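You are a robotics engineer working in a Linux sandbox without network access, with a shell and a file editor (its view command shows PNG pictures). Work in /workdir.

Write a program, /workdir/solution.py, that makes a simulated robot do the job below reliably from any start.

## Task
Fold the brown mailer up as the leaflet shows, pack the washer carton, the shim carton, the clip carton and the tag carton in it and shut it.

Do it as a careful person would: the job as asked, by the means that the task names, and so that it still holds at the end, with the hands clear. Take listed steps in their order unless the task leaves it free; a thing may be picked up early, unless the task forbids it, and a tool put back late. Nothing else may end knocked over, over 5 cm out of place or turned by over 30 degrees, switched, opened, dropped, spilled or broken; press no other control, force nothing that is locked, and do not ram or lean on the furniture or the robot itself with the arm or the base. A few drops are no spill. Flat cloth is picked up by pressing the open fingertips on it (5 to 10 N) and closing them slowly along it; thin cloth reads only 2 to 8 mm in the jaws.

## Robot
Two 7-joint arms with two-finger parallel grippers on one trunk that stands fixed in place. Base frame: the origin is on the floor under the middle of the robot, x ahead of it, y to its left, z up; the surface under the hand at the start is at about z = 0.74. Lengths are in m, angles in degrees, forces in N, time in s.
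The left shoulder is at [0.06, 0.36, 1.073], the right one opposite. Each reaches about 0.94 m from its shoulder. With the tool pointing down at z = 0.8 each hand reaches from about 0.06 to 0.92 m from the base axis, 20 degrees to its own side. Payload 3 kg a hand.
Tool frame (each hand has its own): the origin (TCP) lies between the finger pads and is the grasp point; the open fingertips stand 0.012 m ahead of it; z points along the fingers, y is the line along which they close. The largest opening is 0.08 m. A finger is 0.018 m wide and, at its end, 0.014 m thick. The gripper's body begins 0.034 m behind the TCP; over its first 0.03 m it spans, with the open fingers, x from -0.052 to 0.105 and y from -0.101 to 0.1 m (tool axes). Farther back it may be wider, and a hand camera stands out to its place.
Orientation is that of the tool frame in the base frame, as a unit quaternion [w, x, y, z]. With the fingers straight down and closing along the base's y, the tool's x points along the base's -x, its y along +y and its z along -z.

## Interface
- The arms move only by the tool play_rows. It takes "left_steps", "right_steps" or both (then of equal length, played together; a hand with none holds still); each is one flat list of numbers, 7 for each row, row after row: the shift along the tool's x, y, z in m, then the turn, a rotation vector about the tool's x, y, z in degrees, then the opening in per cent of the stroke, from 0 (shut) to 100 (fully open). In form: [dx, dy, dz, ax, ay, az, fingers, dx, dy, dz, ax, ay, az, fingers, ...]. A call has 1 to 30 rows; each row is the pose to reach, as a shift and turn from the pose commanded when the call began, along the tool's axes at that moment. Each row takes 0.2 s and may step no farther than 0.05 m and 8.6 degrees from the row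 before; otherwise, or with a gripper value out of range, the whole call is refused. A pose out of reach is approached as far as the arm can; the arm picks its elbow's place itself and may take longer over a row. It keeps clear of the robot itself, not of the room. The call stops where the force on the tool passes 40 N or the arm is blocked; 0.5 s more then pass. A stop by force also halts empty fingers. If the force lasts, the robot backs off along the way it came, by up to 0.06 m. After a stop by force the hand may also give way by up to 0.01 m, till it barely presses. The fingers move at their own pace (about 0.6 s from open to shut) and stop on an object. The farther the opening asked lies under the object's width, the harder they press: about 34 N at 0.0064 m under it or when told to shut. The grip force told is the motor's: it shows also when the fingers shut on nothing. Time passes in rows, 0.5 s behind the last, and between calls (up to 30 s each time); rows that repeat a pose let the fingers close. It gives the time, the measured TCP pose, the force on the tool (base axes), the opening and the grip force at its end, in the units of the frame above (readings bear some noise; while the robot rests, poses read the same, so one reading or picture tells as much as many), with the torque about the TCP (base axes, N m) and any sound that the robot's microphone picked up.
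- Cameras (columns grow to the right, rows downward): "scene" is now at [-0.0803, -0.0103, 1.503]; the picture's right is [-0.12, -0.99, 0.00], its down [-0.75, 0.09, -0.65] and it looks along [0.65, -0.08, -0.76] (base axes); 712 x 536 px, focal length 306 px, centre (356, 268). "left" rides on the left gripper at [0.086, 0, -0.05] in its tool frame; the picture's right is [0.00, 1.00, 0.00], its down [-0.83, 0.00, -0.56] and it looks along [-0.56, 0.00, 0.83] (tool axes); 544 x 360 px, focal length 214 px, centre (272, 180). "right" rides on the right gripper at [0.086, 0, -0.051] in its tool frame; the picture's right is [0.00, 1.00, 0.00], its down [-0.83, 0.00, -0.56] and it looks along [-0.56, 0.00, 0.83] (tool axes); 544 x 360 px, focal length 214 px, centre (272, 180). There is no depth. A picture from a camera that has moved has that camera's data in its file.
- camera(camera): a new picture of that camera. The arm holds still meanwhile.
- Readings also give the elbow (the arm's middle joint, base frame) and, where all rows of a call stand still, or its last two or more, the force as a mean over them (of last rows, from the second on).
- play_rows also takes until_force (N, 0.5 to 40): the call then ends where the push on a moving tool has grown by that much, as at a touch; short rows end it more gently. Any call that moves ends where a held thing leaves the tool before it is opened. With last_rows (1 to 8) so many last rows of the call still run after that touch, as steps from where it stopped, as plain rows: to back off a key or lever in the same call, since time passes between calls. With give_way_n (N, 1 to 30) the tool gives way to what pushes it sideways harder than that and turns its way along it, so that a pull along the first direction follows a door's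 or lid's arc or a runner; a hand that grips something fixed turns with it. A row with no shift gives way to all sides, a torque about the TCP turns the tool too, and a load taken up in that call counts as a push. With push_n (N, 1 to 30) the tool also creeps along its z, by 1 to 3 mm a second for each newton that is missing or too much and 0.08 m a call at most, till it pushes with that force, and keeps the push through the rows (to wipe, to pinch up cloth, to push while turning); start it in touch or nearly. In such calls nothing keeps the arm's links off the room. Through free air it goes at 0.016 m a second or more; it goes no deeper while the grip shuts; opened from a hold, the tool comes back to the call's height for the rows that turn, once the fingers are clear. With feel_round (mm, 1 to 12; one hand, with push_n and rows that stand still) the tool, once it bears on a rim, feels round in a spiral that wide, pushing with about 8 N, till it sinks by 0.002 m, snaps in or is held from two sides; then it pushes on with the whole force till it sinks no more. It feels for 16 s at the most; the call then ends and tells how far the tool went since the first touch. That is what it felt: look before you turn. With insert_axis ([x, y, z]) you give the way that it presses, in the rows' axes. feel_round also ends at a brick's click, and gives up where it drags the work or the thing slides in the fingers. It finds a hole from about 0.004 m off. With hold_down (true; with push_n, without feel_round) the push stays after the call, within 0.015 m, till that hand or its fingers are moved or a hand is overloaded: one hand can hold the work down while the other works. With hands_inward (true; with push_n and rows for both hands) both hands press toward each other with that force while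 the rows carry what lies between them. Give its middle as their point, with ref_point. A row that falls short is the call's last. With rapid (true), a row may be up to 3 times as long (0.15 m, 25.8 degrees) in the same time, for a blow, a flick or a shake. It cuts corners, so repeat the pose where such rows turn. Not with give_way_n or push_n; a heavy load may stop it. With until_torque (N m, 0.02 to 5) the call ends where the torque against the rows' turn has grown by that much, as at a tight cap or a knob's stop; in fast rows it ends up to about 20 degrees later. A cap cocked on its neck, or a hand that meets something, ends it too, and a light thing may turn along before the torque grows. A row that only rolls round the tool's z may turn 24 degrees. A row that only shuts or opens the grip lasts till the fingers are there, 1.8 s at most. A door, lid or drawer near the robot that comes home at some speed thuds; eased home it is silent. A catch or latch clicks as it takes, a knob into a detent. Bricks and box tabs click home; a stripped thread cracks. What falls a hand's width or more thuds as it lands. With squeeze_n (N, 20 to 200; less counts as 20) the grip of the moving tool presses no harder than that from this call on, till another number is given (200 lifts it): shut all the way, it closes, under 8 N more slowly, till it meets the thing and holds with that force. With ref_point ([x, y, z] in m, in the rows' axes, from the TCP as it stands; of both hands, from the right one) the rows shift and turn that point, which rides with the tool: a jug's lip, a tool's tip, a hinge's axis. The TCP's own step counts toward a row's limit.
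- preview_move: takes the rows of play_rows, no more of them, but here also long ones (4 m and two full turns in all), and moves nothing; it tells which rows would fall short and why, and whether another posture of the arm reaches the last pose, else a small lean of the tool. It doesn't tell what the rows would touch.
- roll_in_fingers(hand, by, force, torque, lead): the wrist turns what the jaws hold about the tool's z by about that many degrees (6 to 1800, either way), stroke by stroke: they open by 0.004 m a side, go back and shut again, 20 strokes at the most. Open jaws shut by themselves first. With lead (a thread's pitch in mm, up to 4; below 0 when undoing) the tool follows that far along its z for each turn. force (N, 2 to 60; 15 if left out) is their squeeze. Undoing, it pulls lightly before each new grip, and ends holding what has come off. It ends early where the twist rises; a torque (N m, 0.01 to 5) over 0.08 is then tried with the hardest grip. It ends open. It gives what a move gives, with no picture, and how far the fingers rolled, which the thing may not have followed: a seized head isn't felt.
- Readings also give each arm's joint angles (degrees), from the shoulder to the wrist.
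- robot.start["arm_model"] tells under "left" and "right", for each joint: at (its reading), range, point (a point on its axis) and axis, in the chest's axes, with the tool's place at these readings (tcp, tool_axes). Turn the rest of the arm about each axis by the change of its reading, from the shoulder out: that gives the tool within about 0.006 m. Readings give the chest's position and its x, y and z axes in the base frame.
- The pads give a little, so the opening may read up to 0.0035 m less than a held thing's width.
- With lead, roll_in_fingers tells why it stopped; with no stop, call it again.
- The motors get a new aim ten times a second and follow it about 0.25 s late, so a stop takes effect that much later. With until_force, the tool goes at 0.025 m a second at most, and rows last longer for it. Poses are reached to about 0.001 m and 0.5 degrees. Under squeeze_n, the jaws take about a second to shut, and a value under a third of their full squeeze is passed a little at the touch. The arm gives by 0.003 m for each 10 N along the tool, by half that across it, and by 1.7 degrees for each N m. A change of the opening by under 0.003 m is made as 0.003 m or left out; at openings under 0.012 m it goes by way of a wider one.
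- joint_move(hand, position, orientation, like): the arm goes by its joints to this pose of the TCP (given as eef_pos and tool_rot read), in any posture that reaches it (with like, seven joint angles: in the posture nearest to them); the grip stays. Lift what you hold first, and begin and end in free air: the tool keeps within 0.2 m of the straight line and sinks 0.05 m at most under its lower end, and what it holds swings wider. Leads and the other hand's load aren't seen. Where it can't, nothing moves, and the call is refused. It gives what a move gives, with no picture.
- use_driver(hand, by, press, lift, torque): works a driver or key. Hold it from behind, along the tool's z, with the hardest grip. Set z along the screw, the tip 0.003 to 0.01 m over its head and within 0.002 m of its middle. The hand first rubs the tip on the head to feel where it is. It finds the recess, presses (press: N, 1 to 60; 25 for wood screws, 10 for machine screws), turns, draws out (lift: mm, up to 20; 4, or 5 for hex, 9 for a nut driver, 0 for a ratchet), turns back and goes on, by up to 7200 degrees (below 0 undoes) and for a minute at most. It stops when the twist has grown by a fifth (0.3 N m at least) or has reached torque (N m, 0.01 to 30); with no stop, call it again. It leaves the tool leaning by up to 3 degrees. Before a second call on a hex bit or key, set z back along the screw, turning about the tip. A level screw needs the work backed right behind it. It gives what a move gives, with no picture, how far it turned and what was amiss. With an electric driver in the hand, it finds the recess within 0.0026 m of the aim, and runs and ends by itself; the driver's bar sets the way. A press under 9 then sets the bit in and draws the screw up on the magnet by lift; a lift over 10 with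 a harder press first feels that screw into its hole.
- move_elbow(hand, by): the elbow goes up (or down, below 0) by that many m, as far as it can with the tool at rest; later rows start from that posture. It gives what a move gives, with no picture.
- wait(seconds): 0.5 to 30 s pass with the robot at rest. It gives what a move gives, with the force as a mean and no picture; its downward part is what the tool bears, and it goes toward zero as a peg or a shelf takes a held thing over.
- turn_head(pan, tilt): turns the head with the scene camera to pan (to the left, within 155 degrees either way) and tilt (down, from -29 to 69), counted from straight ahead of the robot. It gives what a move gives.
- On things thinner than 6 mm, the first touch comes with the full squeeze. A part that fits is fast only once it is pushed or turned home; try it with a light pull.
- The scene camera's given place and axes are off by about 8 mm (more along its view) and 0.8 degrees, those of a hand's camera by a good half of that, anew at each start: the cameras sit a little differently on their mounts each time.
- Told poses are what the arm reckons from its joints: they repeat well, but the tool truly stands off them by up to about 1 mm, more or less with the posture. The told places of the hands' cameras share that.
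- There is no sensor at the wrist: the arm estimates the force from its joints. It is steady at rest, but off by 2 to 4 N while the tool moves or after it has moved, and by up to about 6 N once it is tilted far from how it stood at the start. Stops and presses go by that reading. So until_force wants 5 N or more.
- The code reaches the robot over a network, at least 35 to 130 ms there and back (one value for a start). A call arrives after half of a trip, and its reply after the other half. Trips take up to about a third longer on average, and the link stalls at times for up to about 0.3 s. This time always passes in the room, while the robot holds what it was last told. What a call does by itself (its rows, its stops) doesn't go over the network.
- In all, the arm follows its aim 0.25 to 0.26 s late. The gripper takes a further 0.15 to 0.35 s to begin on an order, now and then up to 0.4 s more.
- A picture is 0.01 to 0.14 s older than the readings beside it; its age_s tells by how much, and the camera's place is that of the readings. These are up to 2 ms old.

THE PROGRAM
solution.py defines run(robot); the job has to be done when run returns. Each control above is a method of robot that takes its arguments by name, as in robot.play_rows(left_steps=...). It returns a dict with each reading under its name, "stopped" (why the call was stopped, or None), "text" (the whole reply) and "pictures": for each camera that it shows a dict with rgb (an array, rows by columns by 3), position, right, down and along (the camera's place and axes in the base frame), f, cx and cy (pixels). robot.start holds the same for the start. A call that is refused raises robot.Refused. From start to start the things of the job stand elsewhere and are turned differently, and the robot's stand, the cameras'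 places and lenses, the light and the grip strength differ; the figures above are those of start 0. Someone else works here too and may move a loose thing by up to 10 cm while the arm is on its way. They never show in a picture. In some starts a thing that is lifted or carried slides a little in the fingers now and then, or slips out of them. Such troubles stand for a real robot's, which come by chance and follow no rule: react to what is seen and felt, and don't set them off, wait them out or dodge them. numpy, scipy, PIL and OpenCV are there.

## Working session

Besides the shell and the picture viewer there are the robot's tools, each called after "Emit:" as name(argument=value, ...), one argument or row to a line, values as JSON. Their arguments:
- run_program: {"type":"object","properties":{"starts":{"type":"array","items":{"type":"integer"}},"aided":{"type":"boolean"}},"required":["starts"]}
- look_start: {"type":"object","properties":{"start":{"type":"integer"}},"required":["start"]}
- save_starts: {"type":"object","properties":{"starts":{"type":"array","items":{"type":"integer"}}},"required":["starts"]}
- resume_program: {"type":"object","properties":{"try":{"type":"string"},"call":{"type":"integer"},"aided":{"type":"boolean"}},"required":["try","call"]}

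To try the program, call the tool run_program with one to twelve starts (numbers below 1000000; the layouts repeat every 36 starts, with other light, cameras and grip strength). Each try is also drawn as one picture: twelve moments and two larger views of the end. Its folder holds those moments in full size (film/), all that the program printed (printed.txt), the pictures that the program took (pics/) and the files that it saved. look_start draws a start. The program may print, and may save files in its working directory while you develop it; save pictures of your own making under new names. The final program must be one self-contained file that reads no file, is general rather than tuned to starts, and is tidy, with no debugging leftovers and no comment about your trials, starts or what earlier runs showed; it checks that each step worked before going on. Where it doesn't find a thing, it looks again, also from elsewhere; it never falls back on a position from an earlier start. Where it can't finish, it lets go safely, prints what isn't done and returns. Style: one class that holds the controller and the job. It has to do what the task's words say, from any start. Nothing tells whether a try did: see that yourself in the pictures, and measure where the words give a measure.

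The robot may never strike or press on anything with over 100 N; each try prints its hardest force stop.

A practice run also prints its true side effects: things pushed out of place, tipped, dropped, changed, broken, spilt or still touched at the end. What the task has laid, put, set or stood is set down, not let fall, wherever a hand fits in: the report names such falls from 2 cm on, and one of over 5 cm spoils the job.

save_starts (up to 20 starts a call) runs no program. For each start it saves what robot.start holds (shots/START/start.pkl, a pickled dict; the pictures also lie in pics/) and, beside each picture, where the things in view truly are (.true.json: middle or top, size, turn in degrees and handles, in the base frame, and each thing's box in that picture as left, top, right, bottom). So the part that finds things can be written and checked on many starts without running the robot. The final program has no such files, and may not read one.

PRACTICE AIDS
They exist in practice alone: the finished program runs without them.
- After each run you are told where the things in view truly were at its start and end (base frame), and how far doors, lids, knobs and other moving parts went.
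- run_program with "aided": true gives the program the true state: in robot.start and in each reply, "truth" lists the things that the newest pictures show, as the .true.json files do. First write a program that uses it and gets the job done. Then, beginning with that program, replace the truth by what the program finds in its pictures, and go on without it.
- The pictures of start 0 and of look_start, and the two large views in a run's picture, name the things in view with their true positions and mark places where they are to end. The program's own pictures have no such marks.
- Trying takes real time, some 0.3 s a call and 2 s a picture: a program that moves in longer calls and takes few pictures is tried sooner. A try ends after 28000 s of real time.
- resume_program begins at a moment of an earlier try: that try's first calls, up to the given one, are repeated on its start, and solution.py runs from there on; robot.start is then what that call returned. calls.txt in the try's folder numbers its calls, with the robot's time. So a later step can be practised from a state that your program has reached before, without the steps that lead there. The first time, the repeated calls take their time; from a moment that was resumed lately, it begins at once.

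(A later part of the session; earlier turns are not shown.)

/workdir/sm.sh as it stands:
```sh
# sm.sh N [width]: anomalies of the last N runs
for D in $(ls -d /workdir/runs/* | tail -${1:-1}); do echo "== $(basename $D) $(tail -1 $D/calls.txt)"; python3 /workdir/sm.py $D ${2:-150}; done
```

Emit:
run_program(
  starts=[2,7,20,33],
  aided=true,
)

```text
start 2: the program ran to its end; ended at 796 s after 420 calls; force stops 0; side effects: none; picture: runs/068_start2/film.png
truly, at the start (base frame, m): brown mailer middle [0.578, -0.107, 0.741], turned -112.0 degrees; washer carton middle [0.46, 0.239, 0.749], turned 35.0 degrees; brown mailer inside top [0.581, -0.109, 0.743], turned -112.0 degrees; shim carton middle [0.552, 0.216, 0.749], turned -170.0 degrees; clip carton middle [0.528, -0.395, 0.749], turned -3.0 degrees; tag carton middle [0.659, -0.374, 0.749], turned -87.0 degrees; brown mailer right inner wall middle [0.505, -0.292, 0.741], turned to 0.0 degrees (shut 90.0, open 0.0); brown mailer right wall top middle [0.517, -0.26, 0.741], turned to 0.0 degrees (shut 90.0, open 0.0); brown mailer right front ear middle [0.45, -0.187, 0.741], turned to -0.0 degrees (shut 90.0, open 0.0); brown mailer left front ear middle [0.539, 0.038, 0.741], turned to -0.0 degrees (shut 90.0, open 0.0); brown mailer right outer wall middle [0.53, -0.228, 0.741], turned to -0.0 degrees (shut 90.0, open 0.0); brown mailer left inner wall middle [0.651, 0.078, 0.741], turned to 0.0 degrees (shut 90.0, open 0.0); brown mailer left wall top middle [0.638, 0.046, 0.741], turned to 0.0 degrees (shut 90.0, open 0.0); brown mailer left outer wall middle [0.626, 0.014, 0.741], turned to -0.0 degrees (shut 90.0, open 0.0); brown mailer right back ear middle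 [0.616, -0.253, 0.741], turned to 0.0 degrees (shut 90.0, open 0.0); brown mailer front wall middle [0.494, -0.074, 0.741], turned to 0.0 degrees (shut 90.0, open 0.0)
truly, at the end (base frame, m): knurled nut middle [0.538, -0.465, 0.749], turned -90.0 degrees; thick washer middle [0.538, -0.535, 0.744], turned -90.0 degrees; clamp strap middle [0.613, -0.5, 0.746], turned -90.0 degrees; brown mailer right wall top middle [0.504, -0.099, 0.805], turned to 87.3 degrees (shut 90.0, open 0.0); brown mailer left wall top middle [0.518, 0.091, 0.805], turned to 86.0 degrees (shut 90.0, open 0.0); brown mailer right outer wall middle [0.504, -0.102, 0.773], turned to 89.6 degrees (shut 90.0, open 0.0); brown mailer right inner wall middle [0.504, -0.095, 0.774], turned to 92.0 degrees (shut 90.0, open 0.0); brown mailer right lid wing middle [0.506, -0.087, 0.78], turned to 97.7 degrees (shut 90.0, open 0.0); brown mailer left outer wall middle [0.518, 0.095, 0.773], turned to 89.6 degrees (shut 90.0, open 0.0); brown mailer left inner wall middle [0.518, 0.087, 0.774], turned to 93.3 degrees (shut 90.0, open 0.0); brown mailer left lid wing middle [0.518, 0.079, 0.78], turned to 99.4 degrees (shut 90.0, open 0.0); heel block middle [0.698, -0.47, 0.75], turned -90.0 degrees; die holder middle [0.493, -0.71, 0.749], turned -90.0 degrees; tee bolt middle [0.698, -0.535, 0.776], turned -90.0 degrees
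truly, parts that move: brown mailer right inner wall turns from 90 (shut) to 0 (open) degrees: 0 at the start, 0 to 113.1 on the way, 92 at the end; brown mailer right wall top turns from 90 (shut) to 0 (open) degrees: 0 at the start, 0 to 99.3 on the way, 87.3 at the end; brown mailer right front ear turns from 90 (shut) to 0 (open) degrees: -0 at the start, -0 to 155.6 on the way, 89.5 at the end; brown mailer left front ear turns from 90 (shut) to 0 (open) degrees: -0 at the start, -0 to 153.4 on the way, 90 at the end; brown mailer right outer wall turns from 90 (shut) to 0 (open) degrees: -0 at the start, -0.3 to 90.4 on the way, 89.6 at the end; brown mailer left inner wall turns from 90 (shut) to 0 (open) degrees: 0 at the start, 0 to 113.7 on the way, 93.3 at the end; brown mailer left wall top turns from 90 (shut) to 0 (open) degrees: 0 at the start, 0 to 99.3 on the way, 86 at the end; brown mailer left outer wall turns from 90 (shut) to 0 (open) degrees: -0 at the start, -0 to 90.4 on the way, 89.6 at the end

start 7: the program ran to its end; ended at 774 s after 419 calls; force stops 0; side effects: none; picture: runs/068_start7/film.png
truly, at the start (base frame, m): brown mailer middle [0.518, -0.025, 0.741], turned -111.0 degrees; washer carton middle [0.465, 0.27, 0.749], turned 151.0 degrees; brown mailer inside top [0.522, -0.026, 0.743], turned -111.0 degrees; shim carton middle [0.555, 0.292, 0.749], turned -22.0 degrees; clip carton middle [0.397, -0.309, 0.749], turned -82.0 degrees; tag carton middle [0.708, -0.279, 0.749], turned 77.0 degrees; brown mailer left inner wall middle [0.588, 0.161, 0.741], turned to 0.0 degrees (shut 90.0, open 0.0); brown mailer left front ear middle [0.477, 0.12, 0.741], turned to -0.0 degrees (shut 90.0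, open 0.0); brown mailer left wall top middle [0.576, 0.129, 0.741], turned to 0.0 degrees (shut 90.0, open 0.0); brown mailer left outer wall middle [0.564, 0.097, 0.741], turned to -0.0 degrees (shut 90.0, open 0.0); brown mailer right inner wall middle [0.448, -0.211, 0.741], turned to 0.0 degrees (shut 90.0, open 0.0); brown mailer right wall top middle [0.46, -0.179, 0.741], turned to 0.0 degrees (shut 90.0, open 0.0); brown mailer right back ear middle [0.559, -0.17, 0.741], turned to 0.0 degrees (shut 90.0, open 0.0); brown mailer right outer wall middle [0.472, -0.147, 0.741], turned to -0.0 degrees (shut 90.0, open 0.0); brown mailer right lid wing middle [0.648, -0.192, 0.741], turned to 0.0 degrees (shut 90.0, open 0.0); brown mailer left back ear middle [0.644, 0.057, 0.741], turned to 0.0 degrees (shut 90.0, open 0.0)
truly, at the end (base frame, m): knurled nut middle [0.488, -0.415, 0.749], turned -90.0 degrees; thick washer middle [0.488, -0.485, 0.744], turned -90.0 degrees; clamp strap middle [0.563, -0.45, 0.746], turned -90.0 degrees; brown mailer left wall top middle [0.462, 0.102, 0.805], turned to 86.8 degrees (shut 90.0, open 0.0); tee bolt middle [0.648, -0.485, 0.776], turned -90.0 degrees; heel block middle [0.648, -0.42, 0.75], turned -90.0 degrees; brown mailer right wall top middle [0.454, -0.088, 0.805], turned to 88.1 degrees (shut 90.0, open 0.0); die holder middle [0.443, -0.66, 0.749], turned -90.0 degrees; brown mailer left outer wall middle [0.462, 0.105, 0.773], turned to 89.6 degrees (shut 90.0, open 0.0); brown mailer left inner wall middle [0.462, 0.098, 0.774], turned to 92.6 degrees (shut 90.0, open 0.0); brown mailer left lid wing middle [0.463, 0.09, 0.78], turned to 100.1 degrees (shut 90.0, open 0.0); brown mailer right outer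 wall middle [0.454, -0.091, 0.773], turned to 89.6 degrees (shut 90.0, open 0.0); brown mailer right inner wall middle [0.454, -0.084, 0.774], turned to 91.3 degrees (shut 90.0, open 0.0); brown mailer right lid wing middle [0.456, -0.076, 0.78], turned to 99.5 degrees (shut 90.0, open 0.0); slotted bolster middle [0.589, -0.66, 0.76], turned -90.0 degrees
truly, parts that move: brown mailer left inner wall turns from 90 (shut) to 0 (open) degrees: 0 at the start, 0 to 110.9 on the way, 92.6 at the end; brown mailer left front ear turns from 90 (shut) to 0 (open) degrees: -0 at the start, -0 to 152.2 on the way, 89.5 at the end; brown mailer left wall top turns from 90 (shut) to 0 (open) degrees: 0 at the start, 0 to 99.3 on the way, 86.8 at the end; brown mailer left outer wall turns from 90 (shut) to 0 (open) degrees: -0 at the start, -0.3 to 90.4 on the way, 89.6 at the end; brown mailer right inner wall turns from 90 (shut) to 0 (open) degrees: 0 at the start, 0 to 110.6 on the way, 91.3 at the end; brown mailer right wall top turns from 90 (shut) to 0 (open) degrees: 0 at the start, 0 to 99 on the way, 88.1 at the end; brown mailer right back ear turns from 90 (shut) to 0 (open) degrees: 0 at the start, -65.8 to 153.9 on the way, 89.5 at the end; brown mailer right outer wall turns from 90 (shut) to 0 (open) degrees: -0 at the start, -0.9 to 90.4 on the way, 89.6 at the end

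start 20: the program ran to its end; ended at 203 s after 123 calls; force stops 1, the hardest at 40 N; side effects: none; picture: runs/068_start20/film.png
truly, at the start (base frame, m): brown mailer middle [0.592, 0.135, 0.741], turned -94.0 degrees; washer carton middle [0.625, 0.399, 0.749], turned -121.0 degrees; brown mailer inside top [0.596, 0.135, 0.743], turned -94.0 degrees; shim carton middle [0.724, 0.418, 0.749], turned -135.0 degrees; clip carton middle [0.568, -0.197, 0.749], turned 154.0 degrees; tag carton middle [0.724, -0.083, 0.749], turned -172.0 degrees; brown mailer right inner wall middle [0.579, -0.063, 0.741], turned to 0.0 degrees (shut 90.0, open 0.0); brown mailer right wall top middle [0.581, -0.029, 0.741], turned to 0.0 degrees (shut 90.0, open 0.0); brown mailer right front ear middle [0.495, 0.02, 0.741], turned to -0.0 degrees (shut 90.0, open 0.0); brown mailer right outer wall middle [0.584, 0.006, 0.741], turned to -0.0 degrees (shut 90.0, open 0.0); brown mailer left front ear middle [0.511, 0.262, 0.741], turned to -0.0 degrees (shut 90.0, open 0.0); brown mailer right back ear middle [0.673, 0.008, 0.741], turned to 0.0 degrees (shut 90.0, open 0.0); brown mailer front wall middle [0.502, 0.141, 0.741], turned to 0.0 degrees (shut 90.0, open 0.0); knurled nut middle [0.538, -0.315, 0.749], turned -90.0 degrees; brown mailer left outer wall middle [0.601, 0.265, 0.741], turned to -0.0 degrees (shut 90.0, open 0.0); brown mailer left wall top middle [0.603, 0.3, 0.741], turned to 0.0 degrees (shut 90.0, open 0.0)
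truly, at the end (base frame, m): brown mailer middle [0.497, 0.077, 0.742], turned -102.0 degrees; washer carton middle [0.741, 0.329, 0.749], turned -180.0 degrees; brown mailer inside top [0.501, 0.076, 0.743], turned -102.0 degrees; shim carton middle [0.724, 0.418, 0.749], turned -135.0 degrees; clip carton middle [0.462, -0.269, 0.749], turned 180.0 degrees; tag carton middle [0.724, -0.093, 0.749], turned -179.0 degrees; brown mailer front wall middle [0.409, 0.096, 0.742], turned to -0.4 degrees (shut 90.0, open 0.0); brown mailer left front ear middle [0.435, 0.215, 0.742], turned to 1.2 degrees (shut 90.0, open 0.0); brown mailer right front ear middle [0.384, -0.022, 0.742], turned to 0.2 degrees (shut 90.0, open 0.0); brown mailer left outer wall middle [0.524, 0.204, 0.742], turned to -0.1 degrees (shut 90.0, open 0.0); brown mailer left wall top middle [0.532, 0.238, 0.742], turned to 0.4 degrees (shut 90.0, open 0.0); brown mailer left inner wall middle [0.539, 0.272, 0.742], turned to 0.3 degrees (shut 90.0, open 0.0); brown mailer right outer wall middle [0.469, -0.05, 0.742], turned to 0.1 degrees (shut 90.0, open 0.0); brown mailer right wall top middle [0.462, -0.084, 0.742], turned to 0.0 degrees (shut 90.0, open 0.0); brown mailer back wall middle [0.586, 0.058, 0.742], turned to 0.0 degrees (shut 90.0, open 0.0); brown mailer left back ear middle [0.61, 0.177, 0.742], turned to 0.1 degrees (shut 90.0, open 0.0)
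truly, parts that move: brown mailer right inner wall turns from 90 (shut) to 0 (open) degrees: 0 at the start, 0 to 0 on the way, 0 at the end; brown mailer right wall top turns from 90 (shut) to 0 (open) degrees: 0 at the start, 0 to 0 on the way, 0 at the end; brown mailer right front ear turns from 90 (shut) to 0 (open) degrees: -0 at the start, -0 to 0.2 on the way, 0.2 at the end; brown mailer right outer wall turns from 90 (shut) to 0 (open) degrees: -0 at the start, -0.1 to 0.1 on the way, 0.1 at the end; brown mailer left front ear turns from 90 (shut) to 0 (open) degrees: -0 at the start, -0 to 1.3 on the way, 1.2 at the end; brown mailer right back ear turns from 90 (shut) to 0 (open) degrees: 0 at the start, 0 to 0.7 on the way, 0.7 at the end; brown mailer front wall turns from 90 (shut) to 0 (open) degrees: 0 at the start, -3.7 to 0 on the way, -0.4 at the end; brown mailer left outer wall turns from 90 (shut) to 0 (open) degrees: -0 at the start, -0.3 to 0.1 on the way, -0.1 at the end

start 33: the program ran to its end; ended at 934 s after 523 calls; force stops 0; side effects: none; picture: runs/068_start33/film.png
truly, at the start (base frame, m): brown mailer middle [0.562, -0.006, 0.741], turned -94.0 degrees; washer carton middle [0.673, 0.165, 0.749], turned -44.0 degrees; brown mailer inside top [0.566, -0.006, 0.743], turned -94.0 degrees; shim carton middle [0.801, 0.185, 0.749], turned 9.0 degrees; clip carton middle [0.484, -0.295, 0.749], turned 105.0 degrees; tag carton middle [0.739, -0.229, 0.749], turned 7.0 degrees; brown mailer right inner wall middle [0.548, -0.204, 0.741], turned to 0.0 degrees (shut 90.0, open 0.0); brown mailer right wall top middle [0.551, -0.17, 0.741], turned to 0.0 degrees (shut 90.0, open 0.0); knurled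 nut middle [0.538, -0.465, 0.749], turned -90.0 degrees; brown mailer right outer wall middle [0.553, -0.135, 0.741], turned to -0.0 degrees (shut 90.0, open 0.0); brown mailer left inner wall middle [0.575, 0.193, 0.741], turned to 0.0 degrees (shut 90.0, open 0.0); brown mailer right front ear middle [0.465, -0.12, 0.741], turned to -0.0 degrees (shut 90.0, open 0.0); brown mailer left wall top middle [0.573, 0.159, 0.741], turned to 0.0 degrees (shut 90.0, open 0.0); brown mailer left outer wall middle [0.571, 0.124, 0.741], turned to -0.0 degrees (shut 90.0, open 0.0); brown mailer left front ear middle [0.481, 0.121, 0.741], turned to -0.0 degrees (shut 90.0, open 0.0); brown mailer right back ear middle [0.643, -0.133, 0.741], turned to 0.0 degrees (shut 90.0, open 0.0)
truly, at the end (base frame, m): knurled nut middle [0.538, -0.465, 0.749], turned -90.0 degrees; thick washer middle [0.538, -0.535, 0.744], turned -90.0 degrees; clamp strap middle [0.613, -0.5, 0.746], turned -90.0 degrees; brown mailer right wall top middle [0.496, -0.101, 0.805], turned to 85.4 degrees (shut 90.0, open 0.0); brown mailer left wall top middle [0.506, 0.089, 0.805], turned to 84.2 degrees (shut 90.0, open 0.0); brown mailer right outer wall middle [0.496, -0.104, 0.773], turned to 89.6 degrees (shut 90.0, open 0.0); brown mailer right inner wall middle [0.496, -0.097, 0.774], turned to 93.9 degrees (shut 90.0, open 0.0); brown mailer right lid wing middle [0.498, -0.089, 0.78], turned to 99.1 degrees (shut 90.0, open 0.0); brown mailer left outer wall middle [0.506, 0.093, 0.773], turned to 89.6 degrees (shut 90.0, open 0.0); brown mailer left inner wall middle [0.505, 0.085, 0.774], turned to 95.1 degrees (shut 90.0, open 0.0); brown mailer left lid wing middle [0.507, 0.077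, 0.78], turned to 100.2 degrees (shut 90.0, open 0.0); heel block middle [0.698, -0.47, 0.75], turned -90.0 degrees; die holder middle [0.493, -0.71, 0.749], turned -90.0 degrees; tee bolt middle [0.698, -0.535, 0.776], turned -90.0 degrees
truly, parts that move: brown mailer right inner wall turns from 90 (shut) to 0 (open) degrees: 0 at the start, 0 to 119.3 on the way, 93.9 at the end; brown mailer right wall top turns from 90 (shut) to 0 (open) degrees: 0 at the start, 0 to 98.4 on the way, 85.4 at the end; brown mailer right outer wall turns from 90 (shut) to 0 (open) degrees: -0 at the start, -0.3 to 90.4 on the way, 89.6 at the end; brown mailer left inner wall turns from 90 (shut) to 0 (open) degrees: 0 at the start, 0 to 119.2 on the way, 95.1 at the end; brown mailer right front ear turns from 90 (shut) to 0 (open) degrees: -0 at the start, -0 to 150.7 on the way, 89.5 at the end; brown mailer left wall top turns from 90 (shut) to 0 (open) degrees: 0 at the start, 0 to 99.3 on the way, 84.2 at the end; brown mailer left outer wall turns from 90 (shut) to 0 (open) degrees: -0 at the start, -0.3 to 90.4 on the way, 89.6 at the end; brown mailer left front ear turns from 90 (shut) to 0 (open) degrees: -0 at the start, -0 to 153.2 on the way, 89.5 at the end
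```

```bash
cd /workdir; sh sm.sh 4
```

```text
== 068_start2 420 795.6 s joint_move
lock1 #163 True rwt=89 | lock-1 #225 True lwt=88 rwt=89 | stow shim #254 c[-37, 17, 12] -1 t0 m[-1, -2, 1] | stow washer #272 c[-35, -35, 12] 4 t0 m[0, -1, 1] | stow clip #291 c[36, 18, 12] -0 t0 m[0, -2, 1] |    note #302 carry: {'stopped in row 2 (right hand)': "changed by as much as was asked; the commanded pose now lies on the row's line, as far along as | stow tag #309 c[36, -29, 12] -1 t0 m[0, -3, 1] | shut #400  | shut #407 llw=99 l=92 rlw=98 tf=88 | read lid 86/92 | read lid 90/92 | The mailer is packed and shut.
  least agree 55
== 068_start20 123 202.9 s joint_move
   note #78 fork_front: {'stopped in row 6 (left hand)': 'passed its limit at 40 N'} | Setback: stopped in row 6 (left hand): passed its limit at 40 N ['front_wall', 'fork_front', 'move', 'move'] | 144 #88 recover[]->None | m[3, -4, 2] 0 t0  | Setback: the front wall is not in the left hand ['front_wall', 'fork_front', 'check_pinch'] |    note #101 lift_clear: {'left hand OOR': 'row 2 (row 2: joint 4 at its end (1 is at the shoulder); short by 0.009 m and 0.0 degrees)'} | Setback: left hand out of reach, approached as far as the arm can: row 2 (row 2: joint 4 at its end (1 is at the shoulder); short by 0.009 m and 0.0 d |    note #103 withdraw: {'left hand OOR': 'row 1 (row 1: joint 4 at its end (1 is at the shoulder); short by 0.011 m and 0.0 degrees)'} |    note #106 lift_clear: {'left hand OOR': 'row 1 (row 1: joint 4 at its end (1 is at the shoulder); short by 0.038 m and 0.0 degrees)'} | Setback: left hand out of reach, approached as far as the arm can: row 1 (row 1: joint 4 at its end (1 is at the shoulder); short by 0.038 m and 0.0 d |    note #108 withdraw: {'left hand OOR': 'row 1 (row 1: joint 4 at its end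 (1 is at the shoulder); short by 0.011 m and 0.0 degrees)'} |    note #111 lift_clear: {'left hand OOR': 'row 1 (row 1: joint 4 at its end (1 is at the shoulder); short by 0.038 m and 0.0 degrees)'} | Setback: left hand out of reach, approached as far as the arm can: row 1 (row 1: joint 4 at its end (1 is at the shoulder); short by 0.038 m and 0.0 d |    note #113 withdraw: {'left hand OOR': 'row 1 (row 1: joint 4 at its end (1 is at the shoulder); short by 0.011 m and 0.0 degrees)'} |    note #116 lift_clear: {'left hand OOR': 'row 1 (row 1: joint 4 at its end (1 is at the shoulder); short by 0.038 m and 0.0 degrees)'} | Setback: left hand out of reach, approached as far as the arm can: row 1 (row 1: joint 4 at its end (1 is at the shoulder); short by 0.038 m and 0.0 d |    note #118 withdraw: {'left hand OOR': 'row 1 (row 1: joint 4 at its end (1 is at the shoulder); short by 0.011 m and 0.0 degrees)'} |    note #119 lift_clear: {'left hand OOR': "row 1 (row 1: the arm would meet the robot's body; short by 0.037 m and 0.0 degrees)"} | Setback: left hand out of reach, approached as far as the arm can: row 1 (row 1: the arm would meet the robot's body; short by 0.037 m and 0.0 degrees | STAGE 1 False #119 |    note #121 withdraw: {'left hand OOR': 'row 1 (row 1: joint 4 at its end (1 is at the shoulder); short by 0.011 m and 0.0 degrees)'} |    note #122 lift_clear: {'left hand OOR': "row 1 (row 1: the arm would meet the robot's body; short by 0.038 m and 0.0 degrees)"} | Not done: folding up the front wall; folding up the back wall; folding in the right ears; locking the right side wall; folding in the left ears; locki
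  least agree 118
== 068_start33 523 934.0 s joint_move
lock1 #151 True rwt=89 | lock-1 #220 False lwt=53 rwt=89 | lock-1 #242 True lwt=88 rwt=89 | stow washer #271 c[-35, 20, 12] -0 t0 m[-2, -1, 1] | Setback: stopped in row 19 (right hand): the held thing left the tool ['carry', 'move', 'move'] | stow tag #291 c[265, 165, 9] -0 t0 m[-1, 0, 1] | stow tag #300 c[184, 116, 9] -1 t0 m[-1, 0, 1] | stow tag #305 c[184, 116, 9] -1 t0 m[-1, 0, 1] | 574 #319 slide_box[]->None | m[-2, -2, 1] 1 t0 lbe=90 liw=93 low=90 lwt=86 rbe=90 riw=91 row=90 rwt=89 | Setback: stopped in row 4 (right hand): the held thing left the tool ['carry', 'move', 'move'] | stow tag #339 c[267, 113, 9] 4 t0 m[-1, -1, 1] | stow tag #355 c[-35, -29, 12] 0 t0 m[-1, -1, 1] | stow shim #374 c[34, 20, 12] 1 t0 m[-1, -1, 1] | stow clip #393 c[34, -29, 12] -1 t0 m[-2, -1, 1] | 722 #412 slide_box[]->None | m[-1, -2, 1] 1 t0 lbe=90 liw=93 low=90 lwt=86 rbe=90 riw=93 row=90 rwt=86 | shut #504  | shut #510 llw=100 l=92 tf=88 | read lid 86/92 | read lid 90/92 | The mailer is packed and shut.
  least agree 45
== 068_start7 419 773.5 s joint_move
lock1 #174 True rwt=89 | lock-1 #224 True lwt=89 rwt=89 | stow shim #253 c[-35, 14, 12] 4 t0 m[1, -2, 1] | stow washer #271 c[-36, -31, 12] 1 t0 m[1, -2, 1] | stow clip #290 c[37, 17, 12] -0 t0 m[2, -2, 1] | stow tag #307 c[35, -30, 12] -0 t0 m[2, -2, 1] | shut #399  | shut #406 llw=100 l=92 rlw=100 tf=88 | read lid 86/92 | read lid 90/92 | The mailer is packed and shut.
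  least agree 49
```

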